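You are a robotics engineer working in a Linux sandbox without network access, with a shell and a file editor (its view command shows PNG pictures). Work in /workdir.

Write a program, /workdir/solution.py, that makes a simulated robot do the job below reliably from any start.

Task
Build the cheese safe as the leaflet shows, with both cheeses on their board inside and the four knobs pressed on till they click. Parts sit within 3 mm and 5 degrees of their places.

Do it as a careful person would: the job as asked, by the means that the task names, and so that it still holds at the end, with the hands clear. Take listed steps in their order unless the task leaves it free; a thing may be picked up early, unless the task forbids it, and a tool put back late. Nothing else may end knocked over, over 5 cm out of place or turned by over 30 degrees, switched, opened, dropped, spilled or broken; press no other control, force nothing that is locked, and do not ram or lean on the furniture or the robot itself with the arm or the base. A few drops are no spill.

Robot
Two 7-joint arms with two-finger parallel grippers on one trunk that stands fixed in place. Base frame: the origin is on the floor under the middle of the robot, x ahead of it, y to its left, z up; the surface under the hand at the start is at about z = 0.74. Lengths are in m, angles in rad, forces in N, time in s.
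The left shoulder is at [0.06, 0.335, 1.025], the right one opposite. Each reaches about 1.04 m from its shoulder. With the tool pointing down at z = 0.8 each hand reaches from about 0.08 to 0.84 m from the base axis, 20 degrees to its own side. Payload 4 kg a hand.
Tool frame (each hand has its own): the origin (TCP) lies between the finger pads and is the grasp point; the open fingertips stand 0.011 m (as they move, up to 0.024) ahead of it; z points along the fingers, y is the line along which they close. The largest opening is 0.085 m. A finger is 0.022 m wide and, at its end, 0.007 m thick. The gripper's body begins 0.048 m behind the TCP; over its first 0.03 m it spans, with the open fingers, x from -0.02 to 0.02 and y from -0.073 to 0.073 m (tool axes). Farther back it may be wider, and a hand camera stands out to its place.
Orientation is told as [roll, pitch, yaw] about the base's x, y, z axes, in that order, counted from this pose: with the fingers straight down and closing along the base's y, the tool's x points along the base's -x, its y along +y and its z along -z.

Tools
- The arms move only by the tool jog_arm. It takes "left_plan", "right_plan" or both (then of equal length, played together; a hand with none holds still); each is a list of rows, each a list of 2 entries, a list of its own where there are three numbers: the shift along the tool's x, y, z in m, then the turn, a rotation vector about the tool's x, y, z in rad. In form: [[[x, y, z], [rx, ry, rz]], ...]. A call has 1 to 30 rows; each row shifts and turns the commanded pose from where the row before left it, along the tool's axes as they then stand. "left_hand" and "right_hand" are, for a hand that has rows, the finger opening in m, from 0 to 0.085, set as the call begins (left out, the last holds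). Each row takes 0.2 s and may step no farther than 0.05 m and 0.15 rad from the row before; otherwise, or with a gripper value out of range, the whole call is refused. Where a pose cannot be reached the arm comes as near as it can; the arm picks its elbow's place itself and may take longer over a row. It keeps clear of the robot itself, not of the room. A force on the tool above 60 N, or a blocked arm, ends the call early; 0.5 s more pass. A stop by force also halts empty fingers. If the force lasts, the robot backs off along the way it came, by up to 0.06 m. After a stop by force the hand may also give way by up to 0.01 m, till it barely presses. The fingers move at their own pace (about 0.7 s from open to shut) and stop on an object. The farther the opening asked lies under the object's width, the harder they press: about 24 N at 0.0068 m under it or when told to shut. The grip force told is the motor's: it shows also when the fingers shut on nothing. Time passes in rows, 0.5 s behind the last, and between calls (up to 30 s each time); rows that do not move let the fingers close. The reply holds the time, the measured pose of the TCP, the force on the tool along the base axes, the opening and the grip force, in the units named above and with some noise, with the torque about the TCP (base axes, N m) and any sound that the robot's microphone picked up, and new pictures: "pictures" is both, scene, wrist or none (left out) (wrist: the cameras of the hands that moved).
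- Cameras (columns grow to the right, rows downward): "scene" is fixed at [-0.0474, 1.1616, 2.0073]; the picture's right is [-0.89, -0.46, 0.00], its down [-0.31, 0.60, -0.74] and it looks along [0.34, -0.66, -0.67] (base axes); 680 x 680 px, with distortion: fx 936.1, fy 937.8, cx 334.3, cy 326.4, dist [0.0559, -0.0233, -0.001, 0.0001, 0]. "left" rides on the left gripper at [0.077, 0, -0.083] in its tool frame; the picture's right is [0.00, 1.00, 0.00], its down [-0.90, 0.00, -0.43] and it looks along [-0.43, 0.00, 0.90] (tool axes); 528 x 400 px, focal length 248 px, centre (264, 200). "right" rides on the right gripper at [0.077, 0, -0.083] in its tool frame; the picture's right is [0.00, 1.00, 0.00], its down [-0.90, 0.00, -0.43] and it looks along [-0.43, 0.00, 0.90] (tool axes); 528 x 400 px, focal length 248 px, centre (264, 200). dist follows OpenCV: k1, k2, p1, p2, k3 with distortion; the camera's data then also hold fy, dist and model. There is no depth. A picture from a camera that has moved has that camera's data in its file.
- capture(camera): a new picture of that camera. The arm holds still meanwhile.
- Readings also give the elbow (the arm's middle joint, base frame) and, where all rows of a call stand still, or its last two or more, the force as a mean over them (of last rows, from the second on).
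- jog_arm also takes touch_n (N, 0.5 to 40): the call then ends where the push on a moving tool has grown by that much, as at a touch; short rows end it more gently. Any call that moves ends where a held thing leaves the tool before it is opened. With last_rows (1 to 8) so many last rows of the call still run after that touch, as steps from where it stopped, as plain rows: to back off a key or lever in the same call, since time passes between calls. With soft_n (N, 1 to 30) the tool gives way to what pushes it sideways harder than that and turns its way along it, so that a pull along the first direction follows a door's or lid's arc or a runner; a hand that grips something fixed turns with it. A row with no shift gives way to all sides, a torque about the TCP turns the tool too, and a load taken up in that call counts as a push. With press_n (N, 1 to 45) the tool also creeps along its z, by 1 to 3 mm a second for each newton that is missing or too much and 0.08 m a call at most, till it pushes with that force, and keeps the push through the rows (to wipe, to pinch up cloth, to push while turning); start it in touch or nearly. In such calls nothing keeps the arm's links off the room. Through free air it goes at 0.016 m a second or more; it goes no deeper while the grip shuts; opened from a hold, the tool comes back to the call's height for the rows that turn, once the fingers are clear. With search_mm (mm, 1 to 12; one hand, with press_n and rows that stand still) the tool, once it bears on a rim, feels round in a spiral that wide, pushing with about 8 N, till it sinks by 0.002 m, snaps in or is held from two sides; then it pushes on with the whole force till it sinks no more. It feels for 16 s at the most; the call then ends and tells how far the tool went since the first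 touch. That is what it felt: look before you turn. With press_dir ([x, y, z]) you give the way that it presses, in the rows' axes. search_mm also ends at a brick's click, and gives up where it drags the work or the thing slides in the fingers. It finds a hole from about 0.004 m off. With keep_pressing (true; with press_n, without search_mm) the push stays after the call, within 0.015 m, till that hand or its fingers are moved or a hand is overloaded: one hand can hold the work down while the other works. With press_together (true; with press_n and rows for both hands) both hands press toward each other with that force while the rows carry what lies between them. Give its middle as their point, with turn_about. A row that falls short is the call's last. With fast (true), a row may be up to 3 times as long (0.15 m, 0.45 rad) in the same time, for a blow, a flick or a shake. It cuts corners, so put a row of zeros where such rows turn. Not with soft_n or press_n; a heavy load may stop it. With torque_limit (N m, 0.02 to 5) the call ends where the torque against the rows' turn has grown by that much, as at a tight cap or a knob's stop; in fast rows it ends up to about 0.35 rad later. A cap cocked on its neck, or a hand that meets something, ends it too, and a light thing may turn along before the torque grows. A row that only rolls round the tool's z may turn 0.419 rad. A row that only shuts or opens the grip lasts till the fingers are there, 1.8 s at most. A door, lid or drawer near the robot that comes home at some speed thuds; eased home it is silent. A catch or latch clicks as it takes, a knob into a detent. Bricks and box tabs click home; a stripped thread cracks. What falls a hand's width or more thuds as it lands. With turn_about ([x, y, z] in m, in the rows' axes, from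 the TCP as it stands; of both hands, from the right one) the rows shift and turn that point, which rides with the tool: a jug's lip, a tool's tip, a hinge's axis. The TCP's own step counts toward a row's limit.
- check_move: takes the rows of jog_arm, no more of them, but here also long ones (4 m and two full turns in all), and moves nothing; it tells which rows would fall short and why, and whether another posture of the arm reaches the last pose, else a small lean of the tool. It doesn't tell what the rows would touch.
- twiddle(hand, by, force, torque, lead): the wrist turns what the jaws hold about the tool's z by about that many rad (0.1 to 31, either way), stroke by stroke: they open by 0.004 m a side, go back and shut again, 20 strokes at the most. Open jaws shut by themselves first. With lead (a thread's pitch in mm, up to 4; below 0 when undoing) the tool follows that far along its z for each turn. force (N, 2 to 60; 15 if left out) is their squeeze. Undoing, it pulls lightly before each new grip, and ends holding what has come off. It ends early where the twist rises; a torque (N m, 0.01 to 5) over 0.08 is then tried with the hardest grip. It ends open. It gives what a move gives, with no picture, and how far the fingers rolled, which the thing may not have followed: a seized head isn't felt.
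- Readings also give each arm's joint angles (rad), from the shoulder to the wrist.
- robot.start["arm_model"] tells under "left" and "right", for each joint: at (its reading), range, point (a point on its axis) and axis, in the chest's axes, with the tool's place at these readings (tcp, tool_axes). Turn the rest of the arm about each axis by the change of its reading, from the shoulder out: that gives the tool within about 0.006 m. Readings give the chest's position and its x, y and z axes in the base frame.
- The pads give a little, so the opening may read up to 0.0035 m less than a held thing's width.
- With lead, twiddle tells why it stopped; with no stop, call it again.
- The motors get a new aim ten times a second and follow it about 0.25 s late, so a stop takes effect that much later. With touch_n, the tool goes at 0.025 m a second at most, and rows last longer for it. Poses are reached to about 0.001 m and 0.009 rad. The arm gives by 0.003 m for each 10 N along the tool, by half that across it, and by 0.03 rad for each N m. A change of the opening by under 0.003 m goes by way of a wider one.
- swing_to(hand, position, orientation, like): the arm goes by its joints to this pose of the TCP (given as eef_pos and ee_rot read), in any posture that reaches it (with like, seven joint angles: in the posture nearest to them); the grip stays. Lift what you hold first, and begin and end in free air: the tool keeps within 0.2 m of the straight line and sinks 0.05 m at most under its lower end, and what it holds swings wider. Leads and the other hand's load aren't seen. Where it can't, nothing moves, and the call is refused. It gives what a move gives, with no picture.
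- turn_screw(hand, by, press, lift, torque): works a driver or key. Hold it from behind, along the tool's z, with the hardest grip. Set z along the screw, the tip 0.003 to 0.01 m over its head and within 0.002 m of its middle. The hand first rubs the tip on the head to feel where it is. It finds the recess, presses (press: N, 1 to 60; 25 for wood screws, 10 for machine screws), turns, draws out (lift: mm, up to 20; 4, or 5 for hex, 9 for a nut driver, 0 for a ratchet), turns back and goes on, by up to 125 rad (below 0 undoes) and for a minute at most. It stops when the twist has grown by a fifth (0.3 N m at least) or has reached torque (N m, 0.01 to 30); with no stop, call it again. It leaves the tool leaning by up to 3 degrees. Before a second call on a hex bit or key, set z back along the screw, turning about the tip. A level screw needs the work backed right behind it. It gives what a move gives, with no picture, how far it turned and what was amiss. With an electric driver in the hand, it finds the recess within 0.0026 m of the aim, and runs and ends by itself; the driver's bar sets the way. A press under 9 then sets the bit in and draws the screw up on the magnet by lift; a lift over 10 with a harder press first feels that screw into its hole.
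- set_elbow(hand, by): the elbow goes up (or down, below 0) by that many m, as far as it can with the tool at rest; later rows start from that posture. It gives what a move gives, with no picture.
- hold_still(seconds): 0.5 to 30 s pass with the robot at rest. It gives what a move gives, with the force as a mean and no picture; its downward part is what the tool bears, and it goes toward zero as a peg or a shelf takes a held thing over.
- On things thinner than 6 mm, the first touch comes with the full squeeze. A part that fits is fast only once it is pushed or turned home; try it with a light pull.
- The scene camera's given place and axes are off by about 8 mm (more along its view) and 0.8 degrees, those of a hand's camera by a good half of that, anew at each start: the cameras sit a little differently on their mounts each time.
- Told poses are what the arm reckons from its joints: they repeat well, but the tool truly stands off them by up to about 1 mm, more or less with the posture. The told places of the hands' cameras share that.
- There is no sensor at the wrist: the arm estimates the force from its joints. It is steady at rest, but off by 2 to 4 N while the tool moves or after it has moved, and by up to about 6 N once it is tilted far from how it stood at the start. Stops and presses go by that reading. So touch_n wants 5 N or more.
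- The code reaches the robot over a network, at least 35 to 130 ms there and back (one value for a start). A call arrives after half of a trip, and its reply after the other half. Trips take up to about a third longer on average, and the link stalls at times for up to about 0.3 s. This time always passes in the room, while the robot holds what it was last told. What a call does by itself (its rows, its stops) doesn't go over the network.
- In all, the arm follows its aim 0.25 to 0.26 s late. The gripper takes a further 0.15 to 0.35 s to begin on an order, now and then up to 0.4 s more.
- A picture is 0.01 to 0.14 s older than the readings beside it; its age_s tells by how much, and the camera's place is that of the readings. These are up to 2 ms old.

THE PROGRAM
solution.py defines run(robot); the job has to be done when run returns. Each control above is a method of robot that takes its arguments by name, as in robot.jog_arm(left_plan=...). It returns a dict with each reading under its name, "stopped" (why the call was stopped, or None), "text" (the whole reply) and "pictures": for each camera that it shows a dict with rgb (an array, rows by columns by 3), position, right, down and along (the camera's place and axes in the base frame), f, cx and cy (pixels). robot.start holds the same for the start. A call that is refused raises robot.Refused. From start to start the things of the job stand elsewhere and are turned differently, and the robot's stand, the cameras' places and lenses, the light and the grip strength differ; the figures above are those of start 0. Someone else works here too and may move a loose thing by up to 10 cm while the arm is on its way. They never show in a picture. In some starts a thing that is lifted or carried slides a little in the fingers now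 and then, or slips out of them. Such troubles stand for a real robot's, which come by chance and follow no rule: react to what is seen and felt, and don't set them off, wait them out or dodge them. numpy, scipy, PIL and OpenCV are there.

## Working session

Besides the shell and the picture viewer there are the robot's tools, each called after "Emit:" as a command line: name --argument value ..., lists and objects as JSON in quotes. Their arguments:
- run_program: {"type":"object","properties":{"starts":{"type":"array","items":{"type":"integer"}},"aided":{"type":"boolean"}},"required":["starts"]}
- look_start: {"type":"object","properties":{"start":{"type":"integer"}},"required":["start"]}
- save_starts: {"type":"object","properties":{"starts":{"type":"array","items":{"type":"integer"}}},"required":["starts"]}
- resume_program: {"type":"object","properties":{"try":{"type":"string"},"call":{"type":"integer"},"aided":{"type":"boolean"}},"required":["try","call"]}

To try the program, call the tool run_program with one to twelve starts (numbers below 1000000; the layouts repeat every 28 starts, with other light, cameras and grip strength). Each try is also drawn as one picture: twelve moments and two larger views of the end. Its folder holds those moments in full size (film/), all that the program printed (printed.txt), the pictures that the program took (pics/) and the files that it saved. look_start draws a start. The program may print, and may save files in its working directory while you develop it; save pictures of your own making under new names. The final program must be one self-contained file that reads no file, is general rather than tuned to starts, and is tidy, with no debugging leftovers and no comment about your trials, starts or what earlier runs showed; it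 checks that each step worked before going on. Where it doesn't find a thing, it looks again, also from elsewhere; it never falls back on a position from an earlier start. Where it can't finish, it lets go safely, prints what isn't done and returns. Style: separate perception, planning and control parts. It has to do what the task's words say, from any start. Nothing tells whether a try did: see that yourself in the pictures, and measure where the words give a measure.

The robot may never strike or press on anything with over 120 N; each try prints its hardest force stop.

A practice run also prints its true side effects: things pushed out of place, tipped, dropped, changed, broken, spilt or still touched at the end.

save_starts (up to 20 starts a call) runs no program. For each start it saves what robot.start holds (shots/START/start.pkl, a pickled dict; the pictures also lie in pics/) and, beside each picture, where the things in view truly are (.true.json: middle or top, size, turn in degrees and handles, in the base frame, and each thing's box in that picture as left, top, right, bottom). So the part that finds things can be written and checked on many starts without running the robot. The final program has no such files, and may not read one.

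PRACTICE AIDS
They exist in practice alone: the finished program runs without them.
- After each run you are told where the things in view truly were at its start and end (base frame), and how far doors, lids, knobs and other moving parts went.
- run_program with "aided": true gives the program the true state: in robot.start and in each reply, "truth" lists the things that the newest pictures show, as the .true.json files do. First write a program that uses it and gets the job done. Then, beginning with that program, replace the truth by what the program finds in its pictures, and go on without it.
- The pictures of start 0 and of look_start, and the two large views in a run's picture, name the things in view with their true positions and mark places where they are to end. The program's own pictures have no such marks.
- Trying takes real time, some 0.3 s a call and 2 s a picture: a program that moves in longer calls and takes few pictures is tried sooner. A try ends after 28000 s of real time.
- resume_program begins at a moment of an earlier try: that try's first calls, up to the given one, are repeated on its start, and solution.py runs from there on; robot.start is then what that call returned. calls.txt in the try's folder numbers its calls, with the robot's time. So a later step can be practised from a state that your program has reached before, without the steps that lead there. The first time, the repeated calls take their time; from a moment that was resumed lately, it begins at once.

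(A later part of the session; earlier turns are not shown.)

```bash
cd /workdir; sed -n 280,540p dev/src/60_job.py; cat dev/trace.py; cat dev/build.sh
```

```text
    def enter_grooves(self):
        """Lowers a panel a little way, and checks that no corner has caught on a post and swung it in the fingers."""
        hold = self.load.hold
        free = self.arm.follow(shifted(self.arm.aim, -12 * MM * Z), touch_n=7, look=True)
        self.see_load()
        if not free or gap(hold, self.load.hold)[1] > 0.03:
            raise Mishap(f"the {self.load.thing.name} caught on a post")

    def lower(self, seat):
        """Lowers the held thing into its seat, till it is felt to be all the way in."""
        arm, heard = self.arm, len(self.arm.sounds)
        if not seat.depth:
            arm.follow(shifted(arm.aim, -self.still_up(seat) * Z), touch_n=6)
        elif seat.name == "knob":
            for force in (7, 10):
                if "snap" not in arm.sounds[heard:]:
                    self.push(seat, force)
        else:
            grooved = seat.guides and "panel" in seat.name
            if grooved:
                self.enter_grooves()
            if self.push(seat, 7) > max(seat.depth / 2, 3 * MM) and not grooved:
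                arm.press(12, search_mm=4)
            if self.still_up(seat) > 3 * MM:
                self.push(seat, 10)
            if self.watched:
                arm.look()
                self.see_load()
        if self.still_up(seat) > (6 if seat.name == "knob" else 3.5) * MM and "snap" not in arm.sounds[heard:]:
            raise Mishap(f"the {seat.name} doesn't go in")

    def try_seat(self, plan, skew):
        """Carries the held thing over its seat and puts it in; tells whether the grip, as it has become, allows that."""
        seat = plan.seat
        self.cross(self.above(plan, seat.hover, skew), look=True)
        if skew or "panel" in seat.name:
            self.watch(seat)
        self.carry()
        if seat.name != "roof":
            self.see_seat(seat)
        self.see_load()
        slid = np.greater(gap(self.load.actual.pads, plan.grip.pads), (3 * MM, 3 * DEG)).any()
        if slid and not self.planner.allows(plan, self.load.actual):
            return False
        self.line_up(plan, skew)
        self.lower(seat)
        return True

    def insert(self, plan):
        """Brings the held thing into a seat and lets go of it."""
        thing, seat = plan.thing, plan.seat
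        self.use(plan.arm)
        for skew in (0, 0.008, -0.008):
            try:
                if not self.try_seat(plan, skew):
                    break
                thing.pose, thing.holder, seat.part = seat.spun(plan.spin), seat.carrier, thing
                thing.fallen = thing.astray = tilt_of(thing.pose) > 0.2
                return self.let_go(plan)
            except Mishap as mishap:
                if not self.load:
                    raise
                print(f"{mishap}; trying again")
                self.arm.lift(max(seat.hover - self.still_up(seat), 5 * MM), pace=0.01)
                self.carry()
                if seat.carrier and seat.carrier.astray:
                    self.arm.lift(0.06, look=True)
                    self.carry()
                    self.bench.relocate(seat.carrier, [self.arm.view], 0.13)
                    seat.carrier.astray = False
        raise Mishap(f"the {seat.name} can't be put in")

    def let_go(self, pick):
        """Opens the fingers, draws them off the thing and looks at it."""
        self.arm.open(pick.grip.opening)
        self.load = None
        self.arm.lift(pick.thing.skin[:, 2].max() - self.arm.tool[2, 3] + 58 * MM, look=True)

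    def put_away(self):
        """Puts the held thing into its rack or on the table, or at least sets it down without a fall."""
        thing, _, grip, _ = self.load
        with suppress(Mishap):
            if plan := self.planner.stowage(self.arm, self.load):
                self.insert(plan)
        thing.astray = True
        if self.load:
            self.arm.lift(self.bench.height - thing.skin[:, 2].min(), touch_n=6)
            self.carry()
            self.let_go(Pick(0, self.arm, thing, grip))

    def bring(self, plan):
        """Carries a transfer through; the hands are empty afterwards, come what may."""
        try:
            self.take(plan.giver or plan)
            plan.seat.part = None
            if plan.giver:
                self.hand_over(plan)
            self.insert(plan)
        finally:
            if self.load:
                self.put_away()

    def slide(self, carrier, shift):
        """Slides the base or a rack over the table by a part that sits in it."""
        back, plans = inverse(carrier.pose), []
        for part in self.bench.family(carrier)[1:]:
            if part.shape.symmetry:
                there = Seat(part.name, carrier, back @ shifted(part.pose, shift))
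                plans.append(self.planner.transfer(self.arms, [part], there, HANDLING[part.name].grips, 0))
        plan = min(filter(None, plans), key=lambda plan: plan.cost, default=None)
        if plan is None:
            raise Mishap(f"the {carrier.name} can't be shifted")
        self.reach(plan)
        self.arm.shut()
        goal, rest = carrier.pose[:3, 3] + shift, shift
        for _ in range(3):
            self.arm.follow(shifted(self.arm.aim, rest), pace=0.005, look=True)
            self.bench.move(carrier, pose(rest))
            self.bench.track(carrier, [self.arm.view])
            rest = (goal - carrier.pose[:3, 3]) @ unit(shift) * unit(shift)
            if rest @ unit(shift) < 2 * MM:
                break
        self.arm.follow(shifted(self.arm.aim, -3 * MM * unit(shift)))
        self.let_go(plan)
        self.see(plan.thing)


class Builder(Handler):
    """Takes the leaflet's steps one by one, looking before and after each."""

    TRIES = 9

    def __init__(self, robot):
        super().__init__(robot)
        self.seats = []
        self.shifted_racks = []

    @property
    def open_seats(self):
        return [seat for seat in self.seats if not seat.done]

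    def loose_parts(self, name):
        return [thing for thing in self.bench.named(name) if all(seat.part is not thing for seat in self.seats)]

    def bring_nearer(self, base):
        """Slides the base nearer, by the board in it, if the arms can't reach all seats; tells whether it did."""
        shift = self.planner.base_shift(self.arms, base, self.open_seats) if self.seats[0].done else 0 * X
        if shift.any():
            self.slide(base, shift)
        return shift.any()

    def clear_way(self, seat, parts):
        """Slides a rack a little aside where it bars the way to a part."""
        racks = [rack for rack in self.bench.named("post rack", "panel rack") if rack not in self.shifted_racks]
        clearing = self.planner.way_clearing(self.arms, parts, seat, racks)
        if clearing is None:
            raise Mishap(f"no {seat.name} can be brought to its place")
        self.shifted_racks.append(clearing[0])
        self.slide(*clearing)

    def choose(self, seat):
        """Plans the next move for a seat: with the part that is in it already, a fallen one, or any loose one."""
        parts = [seat.part] if seat.part else self.loose_parts(seat.name)
        fallen, standing = [part for part in parts if part.fallen], [part for part in parts if not part.fallen]

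        def rescue(things):
            return next(filter(None, (self.planner.rescue(self.arms, thing, seat) for thing in things)), None)

        while not (plan := rescue(fallen) or self.planner.transfer(self.arms, standing, seat, HANDLING[seat.name].grips)):
            if not self.bring_nearer(seat.carrier):
                if plan := rescue(standing):
                    break
                self.clear_way(seat, parts)
        return plan

    def clicked(self, seat, sounds):
        """Whether a knob is fast, by what was heard meanwhile; a pop that isn't its own puts the other knobs in doubt."""
        fast = seat.clicked
        for sound in sounds:
            if sound == "pop" and not fast:
                for other in self.seats:
                    other.done &= other.name != "knob"
            fast = {"snap": True, "pop": False}.get(sound, fast)
        return fast

    def fill(self, seat):
        """Brings a part into a seat, or a step nearer to it, and checks how it sits."""
        if seat is self.seats[1]:
            self.bring_nearer(seat.carrier)
        plan = self.choose(seat)
        if plan.seat.name == "roof" and plan.seat is seat and not seat.part:
            self.use(plan.arm)
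            self.travel(shifted(seat.spun(plan.spin) @ plan.grip.tool, 24 * MM * Z), plan.grip.opening)
            self.see_seat(seat)
        plan.arm.sounds.clear()
        try:
            self.bring(plan)
        finally:
            seat.clicked = seat.name == "knob" and self.clicked(seat, plan.arm.sounds)
        found = self.bench.track(plan.thing, self.views())
        if not (found.good and found.support > (0.5 if seat.name == "cheese" else 0.6) and plan.seat.holds(plan.thing)):
            raise Mishap(f"the {seat.name} needs a closer look", plan.thing)
        if plan.seat is seat:
            if seat.name == "knob" and not seat.clicked:
                raise Mishap("the knob didn't click")
            seat.done = True

    def take_stock(self):
        """Notes which seats hold their parts, after things have been found anew."""
        for seat in self.seats:
            if seat.done and seat.holds(seat.part, 5 * MM, 6 * DEG):
                continue
            if seat.part and not seat.holds(seat.part, 15 * MM, 30 * DEG):
                seat.part, seat.clicked = None, False
            for part in self.loose_parts(seat.name):
                if not seat.part and seat.holds(part, 15 * MM, 30 * DEG):
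                    seat.part = part
            if seat.part:
                seat.part.holder, seat.part.fallen = seat.carrier, False
            seat.done = bool(seat.part and seat.holds(seat.part) and (seat.clicked or seat.name != "knob"))

    def build(self):
        self.survey(self.bench.discover)
        self.seats, tries = leaflet_seats(self.bench.named("base")[0]), Counter()
        while self.open_seats:
            seat = self.open_seats[0]
            tries[seat] += 1
            if tries[seat] > self.TRIES:
                raise Mishap(f"giving up on a {seat.name}")
            try:
                self.fill(seat)
            except Mishap as mishap:
                print(f"{mishap}; looking again")
                for thing in self.bench.things:
                    if thing.astray:
                        self.search(thing)
                if tries[seat] in (4, 7):
                    self.survey(self.bench.review)
                self.take_stock()


def run(robot):
    builder = Builder(robot)
    try:
        builder.build()
    except Mishap as mishap:
        print(mishap)
    for arm in (builder.helper, builder.arm):
        with suppress(Mishap):
            builder.park(arm)
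    left = [seat.name for seat in builder.open_seats] if builder.seats else list(PARTS)
    print("not in place: " + ", ".join(left) if left else "the cheese safe is built")


# ---- dev only: logging and replay ----
import pickle as _pickle, os as _os, time as _time, traceback as _traceback
_NOTES = []; _FITS = []; _STATE = {'n': 0}
class _Trace:
    def __init__(s, robot, replay=None, upto=0):
        s._r = robot; s.Refused = robot.Refused; s.log = []; s.pre = []
        s.start = robot.start
        if replay:
            import sys; sys.path.insert(0, '/workdir/dev')
            from util import load_log
            old = load_log(replay); s.start = old[0][2]; s.pre = [e for e in old[1:] if e[3] <= upto]
        s.n = 0; s.log.append(('start', {}, s._slim(s.start), 0))
    def _slim(s, o):
        if not isinstance(o, dict): return o
        o = dict(o)
        if o.get('pictures'):
            o['pictures'] = {k: {**{a: b for a, b in p.items() if a != 'rgb'}, 'png': cv2.imencode('.png', p['rgb'])[1]} for k, p in o['pictures'].items()}
        return o
    def __getattr__(s, name):
        def call(**kw):
            s.n += 1; _STATE['n'] = s.n
            if s.pre:
                e = s.pre.pop(0); assert e[0] == name, (e[0], name, s.n); o = e[2]
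                if isinstance(o, str): s.log.append((name, kw, o, s.n)); raise s.Refused(o)
            else:
                try: o = getattr(s._r, name)(**kw)
                except s.Refused as error:
                    s.log.append((name, kw, str(error), s.n)); _NOTES.append(f'{s.n} REFUSED {error}'); raise
            s.log.append((name, kw, s._slim(o), s.n))
            side = kw.get('hand') or ('left' if 'left_plan' in kw else 'right')
            extra = {k: v for k, v in kw.items() if not k.endswith('_plan') and k not in ('hand', 'position', 'orientation', 'like', 'press_dir')}
            known = ('time', 'left_', 'right_', 'chest ', 'picture', 'left joints', 'right joints', 'stopped')
            text = [l for l in o['text'].split('\n') if l and not l.startswith(known)]
            _NOTES.append(f"{s.n} {name[:3]} {side[0]} t{o['time']:.0f} r{len(kw.get(side + '_plan', ()))} p{o[side + '_eef_pos']} F{o[side + '_force']} w{o[side + '_width']} g{o[side + '_finger_force']} q3 {o[side + '_joint angles'][2]:.2f} "
                          + ' '.join(f'{k[-5:]}={v:.4g}' if not isinstance(v, str) else v for k, v in extra.items()) + f" {(o['stopped'] or '').replace('the force on the tool changed by as much as was asked', 'TOUCH').split('; the commanded')[0]} {text or ''}")
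            if o.get('truth'): _STATE['truth'] = o['truth']
            if o.get('truth') and o.get('pictures') and o[side + '_finger_force'] > 1 and _STATE.get('held'):
                T = pose(o[side + '_eef_pos'], Rotation.from_euler('xyz', o[side + '_ee_rot']).as_matrix() @ np.diag([-1., 1, -1]))
                th = _STATE['held']; c = apply(T @ inverse(th.grip.tool), th.thing.shape.centre)
                tr = o['truth']; tr = tr['things'] if isinstance(tr, dict) else tr
                m = [t for t in tr if th.thing.name.split()[-1] in t['name'].split()[-1:]]
                if m:
                    t = min(m, key=lambda t: np.linalg.norm(t['centre'] - c))
                    _NOTES.append(f"     TRUE {(T[:3, :3].T @ (t['centre'] - c) * 1e3).round()} tilt {t['tilt']}")
            return o
        return call
_fit = fit
def fit(things, views, others, frame, slack):
    f = _fit(things, views, others, frame, slack)
    if _STATE['n'] >= 19 and not _STATE.get('quiet'):
        pack = lambda ts: [(t.name, t.pose.copy()) for t in ts]
        if slack is not SLID and slack is not SUNK:
            _FITS.append(dict(n=views[-1].n, ns=[v.n for v in views], things=pack(things), others=pack(others), frame=frame.copy(), slack=slack, change=f.change, support=f.support, mount=views[-1].camera.mount, told=views[-1].told))
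            local = inverse(frame) @ f.change @ frame
            _NOTES.append(f"     fit {things[0].name}+{len(things) - 1} v{len(views)} {f.support:.2f}/{f.samples} d{(local[:3, 3] * 1e3).round(1)} r{(turn_vector(local[:3, :3]) * 1e3).round()}")
    return f
def _wrap(cls, name):
    def deco(g):
        old = getattr(cls, name); setattr(cls, name, lambda s, *a, **k: g(old, s, *a, **k))
    return deco
@_wrap(View, '__init__')
def _(old, s, *a): old(s, *a); s.n = _STATE['n']
_print = print
def print(*a):
    _NOTES.append("MISHAP " + " ".join(map(str, a))); _print(_STATE["n"], *a)
def _grip(p): return f"{p.arm.side} pitch {np.arcsin(np.clip(p.grip.pads[2, 0], -1, 1)) / DEG:.0f} cost {p.cost:.2f}h{p.grip.pads[2, 3] * 1e3:.0f}"
@_wrap(Handler, 'bring')
def _(old, s, plan):
    _NOTES.append(f"PLAN {plan.thing.name} {_grip(plan)}")
    if plan.giver or plan.seat not in s.seats: _NOTES.append(f"VIA {plan.seat.carrier and plan.seat.carrier.name} {plan.seat.goal[:3, 3].round(3)} tilt {tilt_of(plan.seat.goal):.1f}" + (f" giver {_grip(plan.giver)} pinch {plan.giver.grip.outward} at {plan.meeting[:3, 3].round(2)}" if plan.giver else ""))
    return old(s, plan)
@_wrap(Handler, 'gripped')
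def _(old, s, pick): _STATE['held'] = pick; return old(s, pick)
@_wrap(Handler, 'see_load')
def _(old, s):
    old(s); e = s.load.hold @ s.load.grip.pads; e = inverse(pads_in_tool(s.load.grip.width)) @ e
    _NOTES.append(f"     HOLD d{(e[:3, 3] / MM).round(1)} r{(turn_vector(e[:3, :3]) * 1e3).round()}")
@_wrap(Handler, 'lower')
def _(old, s, seat):
    old(s, seat); s.carry(); _NOTES.append(f"INSERT {seat.name} off {((s.load.thing.centre - apply(seat.goal, s.load.thing.shape.centre)) / MM).round(1)}")
@_wrap(Bench, 'review')
def _(old, s, views, *a):
    _FITS.append(dict(n=-1, ns=[v.n for v in views], bench=[(t.name, t.pose.copy(), t.holder and s.things.index(t.holder), t.fallen, t.astray) for t in s.things], outline=s.outline, height=s.height, mounts=[v.camera.mount for v in views], balance=[v.camera.balance for v in views]))
    _STATE['quiet'] = True; r = old(s, views, *a); _STATE['quiet'] = False; return r
@_wrap(Bench, 'recover')
def _(old, s, part, views):
    r = old(s, part, views); _NOTES.append(f"FOUND {part.name} {r} {part.centre.round(3)} tilt {tilt_of(part.pose) / DEG:.0f} fallen {part.fallen} holder {part.holder and part.holder.name}"); return r
# fault injection: _FAULTS maps "name count" to "drop" or "slide"
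_COUNT = Counter()
@_wrap(Handler, 'take')
def _(old, s, pick):
    _COUNT[pick.thing.name] += 1; _STATE['fault'] = _FAULTS.get(f"{pick.thing.name} {_COUNT[pick.thing.name]}"); return old(s, pick)
@_wrap(Arm, 'shut')
def _(old, s):
    if _STATE.get('fault') != 'slide': return old(s)
    _STATE['fault'] = None; aim = s.aim; rng = np.random.default_rng(int(s.tool[0, 3] * 1e4))
    up, a = rng.uniform(6, 17) * MM, rng.uniform(-0.15, 0.15); _NOTES.append(f"FAULT slide {up / MM:.0f} {a:.2f}")
    s.follow(turned(shifted(aim, up * Z), a * aim[:3, 1], aim[:3, 3])); old(s); s.tool = aim
@_wrap(Worker, 'move')
def _(old, s, *path, **k):
    if not (s.load and _STATE.get('fault') == 'drop' and len(path) > 4): return old(s, *path, **k)
    _STATE['fault'] = None; rng = np.random.default_rng(int(s.arm.tool[0, 3] * 1e4)); cut = int(rng.uniform(0.05, 0.7) * len(path)); _NOTES.append(f"FAULT drop at {cut}/{len(path)}")
    s.arm.follow(*path[:cut + 1], pace=k.get('pace'), rest=0); s.arm.follow(*path[cut + 1:cut + 5], opening=s.load.grip.width + 0.02, pace=k.get('pace'), rest=1); s.arm.squeeze = 0; s.carry()
_run = run
def run(robot):
    t = _Trace(robot, *_RESUME); t0 = _time.time(); c0 = _time.process_time()
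    try: _run(t)
    except Exception: print(_traceback.format_exc()[-900:])
    finally:
        _pickle.dump(t.log, open('log.pkl', 'wb')); _pickle.dump(_FITS, open('fits.pkl', 'wb'))
        open('notes.txt', 'w').write('\n'.join(_NOTES) + '\n')
        print('calls', t.n, 'real %.0f cpu %.0f' % (_time.time() - t0, _time.process_time() - c0))
#!/bin/bash
# build.sh            -> dev build with tracing;  build.sh RUN UPTO -> dev build that replays;  build.sh final
cd /workdir
cat dev/src/*.py > solution.py
if [ "$1" != final ]; then
  if [ -n "$1" ]; then echo "_RESUME = ('$1', $2)" >> solution.py; else echo "_RESUME = ()" >> solution.py; fi
  echo "_FAULTS = ${FAULTS:-{\}}" >> solution.py
  cat dev/trace.py >> solution.py
fi
python -c "import ast;ast.parse(open('solution.py').read())" && wc -l solution.py
```

```bash
cd /workdir; cat dev/ins.sh; grep -n "MISHAP\|PLAN knob\|FOUND\|VIA" runs/025_start120/notes.txt | tail -30; echo; grep -n "MISHAP\|FOUND\|VIA" runs/025_start116/notes.txt | tail; echo;  grep -n "MISHAP\|FOUND\|VIA" runs/025_start131/notes.txt | tail -12; echo; grep -n "MISHAP\|FOUND\|VIA" runs/025_start138/notes.txt | tail -22
```

```text
#!/bin/bash
# compact summary of insertions in runs
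for d in "$@"; do echo "== $d"; python3 - "$d" <<'P'
import sys,re
out=[]
for l in open(f'/workdir/runs/{sys.argv[1]}/notes.txt'):
    l=l.rstrip()
    if l.startswith('PLAN'): w=l.split();out.append('\n'+w[1][:2]+' '+w[-5][0]+w[-3]+':')
    elif l.startswith('INSERT'):
        t=' '+re.sub(r'\s+',' ',l[l.index('['):])
        if out[-1]!=t: out.append(t)
    elif l.startswith('MISHAP'): out.append(' !'+l[7:70].replace('; looking again','').replace('; trying again','.'))
    elif l.startswith(('VIA','FOUND','FAULT')): out.append(' {'+re.sub(r'\s+',' ',l)+'}')
    else:
        m=re.search(r'F\[.*, (.*?)\] w',l)
        if 'ch_mm' in l: out.append(' S')
        if 'heard' in l: out.append(' <'+re.search(r"heard: ([^']*)",l).group(1)+'>'+l.split()[0])
print(''.join(out).replace('\n',' | '))
P
done
610:PLAN knob right pitch 15 cost 0.45h14
648:PLAN knob left pitch 35 cost 1.21h18
693:PLAN knob left pitch 10 cost 0.34h14
714:MISHAP the knob can't be put in; looking again
725:FOUND knob False [ 0.618 -0.076  0.883] tilt 7 fallen False holder None
745:FOUND knob False [ 0.618 -0.076  0.883] tilt 7 fallen False holder None
764:FOUND knob False [ 0.618 -0.076  0.883] tilt 7 fallen False holder None
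765:MISHAP not found: knob
767:MISHAP not in place: knob, knob

780:MISHAP no long panel can be brought to its place; looking again
781:MISHAP no long panel can be brought to its place; looking again
782:MISHAP no long panel can be brought to its place; looking again
801:MISHAP no long panel can be brought to its place; looking again
802:MISHAP no long panel can be brought to its place; looking again
803:MISHAP no long panel can be brought to its place; looking again
822:MISHAP no long panel can be brought to its place; looking again
823:MISHAP no long panel can be brought to its place; looking again
824:MISHAP giving up on a long panel
826:MISHAP not in place: long panel, knob, knob

120:MISHAP no cheese can be brought to its place; looking again
121:MISHAP no cheese can be brought to its place; looking again
122:MISHAP no cheese can be brought to its place; looking again
123:MISHAP no cheese can be brought to its place; looking again
143:MISHAP no cheese can be brought to its place; looking again
144:MISHAP no cheese can be brought to its place; looking again
145:MISHAP no cheese can be brought to its place; looking again
164:MISHAP no cheese can be brought to its place; looking again
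165:MISHAP no cheese can be brought to its place; looking again
166:MISHAP giving up on a cheese
168:MISHAP not in place: cheese, post, post, post, post, short panel, short panel, long panel, long panel, roof, knob, knob, knob, knob

110:MISHAP the cheese fell out of the fingers; looking again
121:FOUND cheese True [0.629 0.123 0.761] tilt 75 fallen True holder None
131:FOUND cheese False [0.629 0.123 0.761] tilt 75 fallen True holder None
133:VIA None [ 0.47 -0.04  0.74] tilt 0.0
140:MISHAP the cheese isn't where it was; looking again
149:FOUND cheese False [0.629 0.123 0.761] tilt 75 fallen True holder None
168:FOUND cheese True [0.475 0.153 0.834] tilt 86 fallen True holder None
179:FOUND cheese False [0.475 0.153 0.834] tilt 86 fallen True holder None
258:VIA None [ 0.47 -0.02  0.74] tilt 0.0
265:MISHAP the cheese isn't where it was; looking again
277:FOUND cheese False [0.475 0.153 0.834] tilt 86 fallen True holder None
296:FOUND cheese False [0.475 0.153 0.834] tilt 86 fallen True holder None
315:FOUND cheese False [0.475 0.153 0.834] tilt 86 fallen True holder None
316:MISHAP not found: cheese
318:MISHAP not in place: cheese, post, post, post, post, short panel, short panel, long panel, long panel, roof, knob, knob, knob, knob
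```

```bash
cd /workdir; cat dev/p1.py; cat dev/r1.py; cat dev/ed.py; cat dev/lib.py | head -60; cat dev/layouts.py
```

```text
# offline: plan the whole job on the true layouts
from lib import *
import sys,os
NAMES={'cheese safe base':'base','corner post':'post','short gauze panel':'short panel','long gauze panel':'long panel','cheese board':'board','small goat cheese':'cheese','cheese safe roof':'roof','wooden knob':'knob'}
def bench_of(s):
    B=Bench();B.outline=np.array([[.35,-.9],[1.15,-.9],[1.15,.7],[.35,.7]],np.float32)
    for t in truth(s):
        n=NAMES[t['name']];B.things.append(Thing(n,SHAPES[n],upright(*t['centre'][:2],t['foot_top_z'][0],t['yaw']*DEG)))
    P=B.named('post');c=np.mean([p.centre for p in P],0);d=max((p.centre-c for p in P),key=np.linalg.norm)
    r=Thing('post rack',POST_RACK,upright(*c[:2],.74,np.arctan2(d[1],d[0])));B.things.append(r)
    for p in P:p.holder=r
    P=B.named('short panel','long panel');c=np.mean([p.centre for p in P],0);d=B.named('long panel')[0].centre-B.named('short panel')[0].centre
    r=Thing('panel rack',PANEL_RACK,upright(*c[:2],.74,np.arctan2(d[1],d[0])-np.pi/2));B.things.append(r)
    for p in P:p.holder=r
    for r in RUNS:
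        if int(r.split('start')[1])%28==s:
            T,B.outline=pickle.load(open(f'/tmp/bench_{r}.pkl','rb'))
            B.things=[t for t in B.things if t.name!='knob']+[Thing(n,{'knob':KNOB,'leaflet':LEAFLET}[n],p) for n,p in T if n in('knob','leaflet')]
    return B
class A:
    def __init__(s,st,side):
        s.side=side;s.outward=1 if side=='left' else -1;s.linkage=Linkage(st['arm_model'][side],pose(st['chest position'],np.array(st['chest axes']).T))
def pitch(g): return np.degrees(np.arcsin(g.pads[2,0]))
def walk(s,visit):
    st=pickle.load(open(f'/workdir/shots/{s}/start.pkl','rb'));arms=[A(st,'left'),A(st,'right')];B=bench_of(s);P=Planner(B);base=B.named('base')[0];out=[];t0=time.time()
    seats=leaflet_seats(base)
    for seat in seats:
            G=HANDLING[seat.name].grips
            if seat is seats[1]:
                sh=P.base_shift(arms,base,seats[1:]);B.move(base,pose(sh));out.append(str((sh[:2]*1e3).round()) if sh.any() else '')
            free=[t for t in B.named(seat.name) if t not in B.family(base)]
            if not free: continue
            T=P.transfer(arms,free,seat,G)
            if T is None:
                w=P.way_clearing(arms,free,seat,B.named('panel rack','post rack'))
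                if w: B.move(w[0],pose(w[1]));out.append(f'[{w[0].name} {(w[1]*1e3).round()}]');T=P.transfer(arms,free,seat,G)
            if T is None: out.append(seat.name[:2]+':NONE');th=free[0]
            else: th=T.thing;out.append(visit(P,arms,T))
            th.pose=seat.goal;th.holder=base;seat.part=th
    print(s,' '.join(o for o in out if o),f'{time.time()-t0:.0f}s',flush=True)
def visit(P,arms,T):
    th,seat=T.thing,T.seat;L=T.arm.linkage;a=L.eased(shifted(th.pose@T.grip.tool,P.DRAW*Z));b=shifted(seat.spun(T.spin)@T.grip.tool,seat.hover*Z)
    r=P.route(L,L.posture(a),a,b,T.grip.width,Load(th,inverse(T.grip.tool),T.grip,th.pose));w=''
    if r and 'panel' in th.name:
        T.arm.tool=r[0][-1];T.arm.angles=L.posture(b)
        with th.supposed(b@inverse(T.grip.tool)):
            W=[x for x in arms if x is not T.arm][0];W.angles=W.linkage.posture(hand_pose((0.36,W.outward*0.56,1.08),W.outward*0.6));t=(P.watchposts(W,T.arm,th.centre-0.02*Z) or [None])[0]
        w='!W' if t is None else f'w{abs(t[:3,2]@b[:3,1])*10:.0f}'
    return f'{seat.name[0]}{T.arm.side[0]}{pitch(T.grip):.0f}'+('s' if T.grip.pads[2,3]>HANDLING[seat.name].heights[0]*MM+1e-4 else '')+(f'({T.cost:.1f})' if T.cost>.8 else '')+('' if r else '!R')+w
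if __name__=='__main__':
  for s in map(int,sys.argv[1:]): walk(s,visit)
# offline: replay the reviews of a run
from lib import *
from p1 import NAMES,A
import sys
def reviews(run): return [f for f in run_data(run)[1] if f['n']==-1]
def restore(run,f):
    P=run_data(run)[0];B=Bench();B.outline=f['outline'];B.height=f['height']
    B.things=[Thing(b[0],SHAPES[b[0]],b[1].copy(),None,b[3],b[4]) for b in f['bench']]
    for t,b in zip(B.things,f['bench']):
        t.holder=None if b[2] is None else B.things[b[2]]
        if len(b)>5: t.haunts=[(p,None if h is None else B.things[h]) for p,h in b[5]]
    views=[]
    for n,m,bal in zip(f['ns'],f['mounts'],f['balance']):
        s=P[n];c=Camera();c.mount,c.balance=m,bal;views.append(View(s['pic'],c,tool_of(s['out'],s['side']),s['out'][s['side']+'_width']))
    T=[]
    for n in f['ns']:
        tr=P[n]['out'].get('truth') or [];T+=tr['things'] if isinstance(tr,dict) else tr
    return B,views,T
def err(t,T):
    m=[x for x in T if NAMES[x['name']]==t.name]
    if not m: return '?'
    x=min(m,key=lambda x:np.linalg.norm(t.centre-x['centre']));return f"{np.linalg.norm(t.centre-x['centre'])*1e3:.0f}mm t{tilt_of(t.pose)/DEG:.0f}/{x['tilt']}"
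def arms_of(run): st=load_log(run)[0][2];return [A(st,'left'),A(st,'right')]
if __name__=='__main__':
  for run in sys.argv[1:]:
    for f in reviews(run):
        B,views,T=restore(run,f)
        for part in [t for t in B.things if t.astray and t.name in PARTS and not t.holder]:
            sw=Swarm(B,part,views);others=B.besides(part);slack = np.r_[np.full(3, 2.5 * MM), 2.5 * MM / part.shape.radii];out=[]
            for score,place in sw.search():
                r=[]
                for guise in sw.guises(place):
                    trial = Thing(part.name, part.shape, guise)
                    for _ in range(2):
                        found = fit([trial], views, others, trial.pose @ pose(part.shape.centre), slack);trial = trial.moved(found.change)
                    r.append((found.merit,found.samples,trial))
                m,n,t=max(r,key=lambda x:x[0]);out.append(f'[{score:.2f} {m:.2f}/{n} {err(t,T)}]')
            print(run[4:],f['ns'][0],len(views),part.name,' '.join(out),flush=True)
P='45_planner.py';J='60_job.py';V='30_perception.py';C='50_control.py';S='20_shapes.py';G='10_geometry.py';K='40_linkage.py';H='00_head.py'
def sub(f,a,b):
    f='/workdir/dev/src/'+f;s=open(f).read();assert s.count(a)==1,(f,a,s.count(a));open(f,'w').write(s.replace(a,b))
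def redef(f,start,end,new):
    f='/workdir/dev/src/'+f;s=open(f).read();assert s.count(start)==1,(start,s.count(start));i=s.index(start);j=s.index(end,i+len(start)) if end else len(s);open(f,'w').write(s[:i]+new+s[j:])
import glob,time
from util import *
from layouts import truth
exec(compile(''.join(open(f).read() for f in sorted(glob.glob('/workdir/dev/src/*.py'))),'/tmp/src.py','exec'))
open('/tmp/src.py','w').write(''.join(open(f).read() for f in sorted(glob.glob('/workdir/dev/src/*.py'))))
RUNS=['010_start35','010_start47','010_start52']+[f'011_start{n}' for n in (29,33,39,43,45,48,51,54)]
def tool_of(o,side): return pose(o[side+'_eef_pos'],Rotation.from_euler('xyz',o[side+'_ee_rot']).as_matrix()@np.diag([-1.,1,-1]))
def views_of(S,cams=None):
    cams=cams or {'left':Camera(),'right':Camera()}
    return [View(s['pic'],cams[s['side']],tool_of(s['out'],s['side']),s['out'][s['side']+'_width']) for s in S],cams
def draw(view,things,others=(),scale=2,crop=None,gamma=0.7):
    im=cv2.resize((255*(view.rgb/255)**gamma).astype(np.uint8),None,fx=scale,fy=scale,interpolation=cv2.INTER_CUBIC)
    e=Edges(view,things,others,3)
    if len(e.points):
        _,tr=e.nearest(np.zeros(len(e.points)),0.8);uv=view.project(e.points)
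        for u,t in zip(uv,tr): cv2.circle(im,tuple(np.round(((u+.5)*scale-.5)*16).astype(int).tolist()),12,(0,255,255) if t>.4 else (255,0,255),-1,cv2.LINE_AA,4)
        if crop:
            c=np.clip(((uv.min(0)+uv.max(0))/2).astype(int),crop,view.size-crop);im=im[(c[1]-crop)*scale:(c[1]+crop)*scale,(c[0]-crop)*scale:(c[0]+crop)*scale]
    return im
SHAPES={'base':BASE,'post':POST,'short panel':PANELS[100],'long panel':PANELS[148],'board':BOARD,'cheese':CHEESE,'roof':ROOF,'knob':KNOB,'post rack':POST_RACK,'panel rack':PANEL_RACK,'leaflet':LEAFLET}
_C={}
def run_data(run):
    if run not in _C: _C[run]=({s['n']:s for s in pics(run)},pickle.load(open(rundir(run)+'/fits.pkl','rb')))
    return _C[run]
def unpack(L): return [Thing(n,SHAPES[n],p.copy()) for n,p in L]
def view_at(run,n):
    P,F=run_data(run);s=P[n];cam=Camera();cam.balance=np.ones(3,np.float32)
    c=[f for f in F if f['n'] in P and P[f['n']]['side']==s['side']]
    if c: cam.mount=min(c,key=lambda f:abs(f['n']-n))['mount']
    return View(s['pic'],cam,tool_of(s['out'],s['side']),s['out'][s['side']+'_width'])
def fits_at(run,n): return [f for f in run_data(run)[1] if f['n']==n]
def overlay(run,n,scale=2,at=None,half=(132,100),dots=True,gamma=.7,only=None):
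    v=view_at(run,n);im=cv2.resize((255*(v.rgb/255)**gamma).astype(np.uint8),None,fx=scale,fy=scale,interpolation=cv2.INTER_CUBIC)
    for i,f in enumerate(fits_at(run,n) if dots else []):
        if only is not None and i not in only: continue
        e=Edges(v,[t.moved(f['change']) for t in unpack(f['things'])],unpack(f['others']),3)
        if not len(e.points): continue
        _,tr=e.nearest(np.zeros(len(e.points)),0.8)
        for u,t in zip(v.project(e.points),tr): cv2.circle(im,tuple(np.round(((u+.5)*scale-.5)*16).astype(int).tolist()),14,(0,255,255) if t>.4 else (255,0,255),-1,cv2.LINE_AA,4)
    if at is not None:
        c=np.clip(np.array(at,int),half,v.size-half);im=im[(c[1]-half[1])*scale:(c[1]+half[1])*scale,(c[0]-half[0])*scale:(c[0]+half[0])*scale]
    return im
import json,pickle,numpy as np,cv2
def truth(s):
    out={}
    for c in ['scene','left','right']:
        d=json.load(open(f'/workdir/shots/{s}/pics/000_{c}.true.json'))
        for k,v in d.items():
            if isinstance(v,list):
                for x in v: out[(x['name'],tuple(x['centre']))]=x
    return list(out.values())
if __name__=='__main__':
    for s in range(28):
        T=truth(s)
        st=pickle.load(open(f'shots/{s}/start.pkl','rb'))
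        print('start',s,'L',st['left_eef_pos'],'R',st['right_eef_pos'],'chest',st['chest position'], 'cam',st['pictures']['scene']['position'])
        names=sorted(set(t['name'] for t in T))
        for n in names:
            print('   ',n,[ (t['centre'][0],t['centre'][1],t['yaw']) for t in T if t['name']==n], set(tuple(t['size']) for t in T if t['name']==n), set(tuple(t['foot_top_z']) for t in T if t['name']==n))
```

```bash
cd /workdir; sed -n 693,716p runs/025_start120/notes.txt | cut -c1-200; echo; sed -n 735,780p runs/025_start116/notes.txt | grep -v "fit " | cut -c1-190| tail -32; echo; sed -n 92,120p runs/025_start131/notes.txt | cut -c1-190;  echo; sed -n 96,110p runs/025_start138/notes.txt | cut -c1-220
```

```text
PLAN knob left pitch 10 cost 0.34h14
255 jog l t692 r14 p[0.814, 0.1883, 0.9529] F[-0.2, -1.6, -0.6] w0.0448 g0.0 q3 -0.22 _hand=0.045  
256 jog l t699 r5 p[0.8134, 0.188, 0.8137] F[0.2, -1.6, -0.5] w0.0448 g0.0 q3 -0.20 uch_n=12 wrist  
     fit knob+0 v1 0.90/40 d[ 0.2  0.2 -0.2] r[-0.  0.  0.]
     fit knob+0 v1 0.90/40 d[ 0.2  0.2 -0.2] r[-0.  0.  0.]
257 jog l t700 r1 p[0.8137, 0.1881, 0.7929] F[0.2, 0.1, 0.6] w0.0448 g0.0 q3 -0.20   
258 jog l t701 r2 p[0.8137, 0.188, 0.7674] F[-0.7, 0.3, -1.0] w0.0448 g0.0 q3 -0.20 uch_n=10 wrist  
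     fit knob+0 v1 0.84/53 d[ 0.   0.1 -0.1] r[-0.  0.  0.]
     fit knob+0 v1 0.84/53 d[ 0.   0.1 -0.1] r[-0.  0.  0.]
259 jog l t704 r6 p[0.8137, 0.188, 0.7678] F[0.6, -0.1, -0.8] w0.0224 g26.7 q3 -0.20 _hand=0  
260 jog l t706 r6 p[0.8137, 0.1883, 0.793] F[-0.5, -0.8, -2.3] w0.0224 g26.5 q3 -0.20   
261 jog l t710 r21 p[0.6175, -0.0738, 0.9489] F[-0.2, 0.0, -0.9] w0.0219 g26.5 q3 -0.34 wrist  
     TRUE [-2. -0. -1.] tilt 7
     fit base+14 v1 0.69/166 d[-1.8  0.4 -0.6] r[-2. -4. -1.]
     fit base+14 v1 0.69/166 d[-1.8  0.4 -0.6] r[-2. -4. -1.]
     fit post+0 v1 0.57/16 d[-0.1 -0.1  0. ] r[ 0. -1.  0.]
     fit knob+0 v1 0.78/32 d[-0.3  0.7 -0.1] r[-114.  -11.    1.]
     HOLD d[-0.8  0.7 -0.4] r[-114.   -8.    0.]
262 jog l t714 r11 p[0.6178, -0.0741, 0.8974] F[0.6, -1.7, 0.3] w0.0219 g26.4 q3 -0.33 uch_n=6 stopped in row 4 (left hand): TOUCH 
263 jog l t716 r5 p[0.6175, -0.0732, 0.8974] F[0.0, -0.2, -0.4] w0.0448 g0.0 q3 -0.33 _hand=0.045  
264 jog l t718 r4 p[0.618, -0.0731, 0.954] F[0.3, -0.3, -0.6] w0.0448 g0.1 q3 -0.34 wrist  
MISHAP the knob can't be put in; looking again
265 jog l t719 r2 p[0.6174, -0.0731, 0.9896] F[0.0, 1.0, -0.3] w0.0448 g0.0 q3 -0.34   
266 swi l t722 r0 p[0.3599, 0.5598, 1.0801] F[0.3, 0.4, -1.0] w0.0448 g0.1 q3 0.02   

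299 jog l t932 r30 p[0.6158, 0.2975, 0.9535] F[1.3, 2.6, -3.5] w0.0852 g0.1 q3 -0.85 _hand=0.085  
300 jog l t933 r3 p[0.6159, 0.2923, 0.9536] F[0.7, 1.4, -1.8] w0.0852 g0.0 q3 -0.90 _hand=0.085  
301 jog l t935 r2 p[0.6158, 0.2916, 0.9408] F[2.0, 0.8, -3.7] w0.0852 g0.0 q3 -0.89 uch_n=12 wrist  
FOUND knob True [0.637 0.337 0.751] tilt 79 fallen True holder None
PLAN knob left pitch 60 cost 1.68h20
VIA None [0.53  0.12  0.741] tilt 0.0
302 jog l t944 r3 p[0.6155, 0.2912, 0.9912] F[1.0, 0.3, -3.3] w0.0852 g0.0 q3 -0.93   
MISHAP the left arm can't reach there; looking again
PLAN knob left pitch 60 cost 1.68h20
VIA None [0.53  0.12  0.741] tilt 0.0
MISHAP the left arm can't reach there; looking again
PLAN knob left pitch 60 cost 1.68h20
VIA None [0.53  0.12  0.741] tilt 0.0
MISHAP the left arm can't reach there; looking again
303 swi l t958 r0 p[0.6193, 0.2106, 1.1201] F[1.7, 2.4, -3.7] w0.0852 g0.0 q3 -0.03   
304 jog l t959 r1 p[0.6193, 0.2106, 1.12] F[1.8, 1.6, -3.9] w0.0852 g0.2 q3 -0.03 wrist  
305 swi l t965 r0 p[0.66, 0.1703, 1.0397] F[-0.5, 1.6, -3.8] w0.0852 g0.0 q3 -0.00   
306 jog l t965 r1 p[0.66, 0.1703, 1.0398] F[-0.7, 1.5, -3.6] w0.0852 g0.2 q3 -0.00 wrist  
307 swi l t976 r0 p[0.6203, 0.1104, 1.0197] F[0.1, 3.0, -4.5] w0.0852 g0.1 q3 0.02   
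308 jog l t977 r1 p[0.6203, 0.1104, 1.0198] F[0.7, 3.1, -4.4] w0.0852 g0.0 q3 0.02 wrist  
309 swi l t989 r0 p[0.5602, 0.03, 1.0199] F[2.5, 0.9, -3.8] w0.0852 g0.1 q3 -0.03   
310 jog l t990 r1 p[0.5602, 0.03, 1.0199] F[2.4, 1.3, -3.3] w0.0852 g0.1 q3 -0.03 wrist  
311 swi l t996 r0 p[0.3599, 0.5607, 1.0801] F[3.0, 0.4, -2.0] w0.0852 g0.1 q3 0.05   
312 swi r t998 r0 p[0.6197, -0.36, 1.1199] F[-0.2, -1.5, -1.5] w0.0221 g0.0 q3 -0.01   
313 jog r t999 r1 p[0.6197, -0.36, 1.1197] F[-0.5, -1.5, -1.3] w0.0221 g0.1 q3 -0.01 wrist  
314 swi r t1004 r0 p[0.6595, -0.3203, 1.0395] F[0.8, -1.3, -1.2] w0.0221 g0.1 q3 -0.06   
315 jog r t1005 r1 p[0.6595, -0.3203, 1.0397] F[0.4, -1.3, -1.3] w0.0221 g0.0 q3 -0.06 wrist  
316 swi r t1016 r0 p[0.6201, -0.2598, 1.0198] F[1.0, -1.1, -0.4] w0.0221 g0.0 q3 0.05   
317 jog r t1016 r1 p[0.6201, -0.2598, 1.0198] F[1.1, -1.2, -0.3] w0.0221 g0.1 q3 0.05 wrist  
318 swi r t1028 r0 p[0.5597, -0.1798, 1.02] F[0.8, -1.9, -0.9] w0.0221 g0.0 q3 -0.01   
319 jog r t1029 r1 p[0.5597, -0.1799, 1.02] F[0.6, -1.9, -0.8] w0.0221 g0.0 q3 -0.01 wrist  
MISHAP no long panel can be brought to its place; looking again

     fit cheese+0 v1 0.78/58 d[ 0.  -0.1  0.2] r[-0. -1.  0.]
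     fit cheese+0 v1 0.81/57 d[ 0.4 -0.3  0.4] r[ -8. -16.   0.]
45 jog r t184 r7 p[0.5692, -0.1922, 0.9908] F[-1.6, -0.5, -0.7] w0.0663 g0.1 q3 -0.48   
46 swi r t192 r0 p[0.7048, -0.3704, 0.9907] F[-1.8, 1.1, -0.9] w0.0663 g0.1 q3 0.04   
47 jog r t194 r1 p[0.7048, -0.3703, 0.9907] F[-1.7, 1.0, -1.0] w0.0224 g0.1 q3 0.04 _hand=0.022  
48 jog r t199 r4 p[0.7048, -0.3707, 0.8852] F[-0.6, -1.0, 1.3] w0.0224 g0.1 q3 0.02 uch_n=12 wrist  
     fit panel rack+4 v1 0.63/541 d[ 0.9 -0.1  0.2] r[ 2. -0.  0.]
     fit panel rack+4 v1 0.64/541 d[ 1.  -0.1  0.2] r[ 2. -1.  0.]
     fit short panel+0 v1 0.68/132 d[-0.3  0.3  0.1] r[ 6.  0. -1.]
     fit short panel+0 v1 0.69/131 d[-1.2  0.5 -0.3] r[ 9. 10. -1.]
49 jog r t200 r1 p[0.7046, -0.3707, 0.8665] F[-0.6, 0.4, 0.2] w0.0224 g0.1 q3 0.02   
50 jog r t202 r2 p[0.7049, -0.3712, 0.8304] F[-1.6, 2.3, 2.2] w0.0224 g0.1 q3 0.03 uch_n=10 wrist  
     fit panel rack+4 v1 0.55/373 d[ 0.3 -0.1  0.1] r[ 0.  0. -1.]
     fit panel rack+4 v1 0.55/373 d[ 0.3 -0.1  0.1] r[ 0.  0. -1.]
     fit short panel+0 v1 0.67/132 d[-0.1 -0.3  0.1] r[-3.  1.  3.]
     fit short panel+0 v1 0.68/132 d[-0.5 -0.5 -0. ] r[-6.  4.  2.]
51 jog r t204 r6 p[0.7049, -0.3712, 0.8307] F[-1.6, 2.4, 2.0] w0.0055 g36.7 q3 0.03 _hand=0  
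52 jog r t207 r10 p[0.6628, -0.3712, 0.8319] F[4.5, 0.9, 2.1] w0.0061 g37.5 q3 0.03 wrist  
     TRUE [-179.   93.   28.] tilt 0
     fit panel rack+4 v1 0.36/370 d[-0.1  0.9 -0.4] r[-1. -2. -1.]
     fit panel rack+4 v1 0.44/325 d[-0.1  6.2  0.1] r[-1.  0.  5.]
53 jog r t208 r2 p[0.6641, -0.3712, 0.831] F[1.3, -0.1, 1.4] w0.0055 g36.6 q3 0.03   
54 jog r t210 r5 p[0.6636, -0.3712, 0.8305] F[-1.1, 0.7, -0.1] w0.022 g0.0 q3 0.03 _hand=0.022  
55 jog r t211 r5 p[0.6635, -0.371, 0.8943] F[0.0, -0.6, -1.5] w0.022 g0.2 q3 0.01 wrist  
     fit panel rack+4 v1 0.45/544 d[-0.3  0.   0.3] r[ 1. -0.  3.]
     fit panel rack+4 v1 0.69/528 d[-0.2  6.1  0.5] r[ 2. -0.  5.]
     fit short panel+0 v1 0.78/98 d[-0.  -0.3 -0.1] r[-3. -1.  4.]
     fit short panel+0 v1 0.81/95 d[ 0.7 -1.   0.1] r[-11.  -8.   5.]
MISHAP no cheese can be brought to its place; looking again

PLAN cheese right pitch 35 cost 1.10h17
47 jog r t186 r15 p[0.9142, -0.537, 0.9235] F[-3.5, 1.4, -0.6] w0.0664 g0.0 q3 0.02 _hand=0.0665  
48 jog r t191 r4 p[0.9147, -0.5369, 0.8124] F[-2.5, 1.8, 0.6] w0.0664 g0.0 q3 0.02 uch_n=12 wrist  
     fit cheese+0 v1 0.72/16 d[-1.9  0.2 -0. ] r[-0. -0. -0.]
     fit cheese+0 v1 0.74/16 d[-2.1  0.2 -0.1] r[-0. -0.  0.]
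49 jog r t192 r1 p[0.9147, -0.5373, 0.7919] F[-2.8, 1.4, 1.4] w0.0664 g0.1 q3 0.02   
50 jog r t195 r2 p[0.915, -0.5369, 0.7662] F[-2.2, 1.6, 0.9] w0.0664 g0.0 q3 0.02 uch_n=10 wrist  
     fit cheese+0 v1 0.90/18 d[-2.   0.3  0. ] r[-0. -0.  0.]
     fit cheese+0 v1 0.91/18 d[-2.1  0.3  0. ] r[-0. -0.  0.]
51 jog r t198 r4 p[0.9148, -0.537, 0.7665] F[-1.1, 2.5, 0.7] w0.0445 g1.8 q3 0.02 _hand=0.043 stopped in row 4 (right hand): the held thing left the tool 
52 jog r t199 r4 p[0.9148, -0.537, 0.7665] F[-1.4, 2.5, 0.6] w0.0445 g1.4 q3 0.02 _hand=0.0427  
53 jog r t202 r4 p[0.9145, -0.5371, 0.7666] F[-2.7, 1.5, 1.3] w0.0445 g2.7 q3 0.02 _hand=0.0424 stopped in row 4 (right hand): the held thing left the tool 
54 jog r t204 r6 p[0.9143, -0.5375, 0.7921] F[-2.5, 0.1, -0.1] w0.0464 g2.2 q3 0.02  stopped in row 6 (right hand): the held thing left the tool 
55 jog r t210 r29 p[0.5893, -0.1553, 0.8721] F[-1.9, 1.1, 2.7] w0.0419 g0.0 q3 0.46 wrist  
MISHAP the cheese fell out of the fingers; looking again
```

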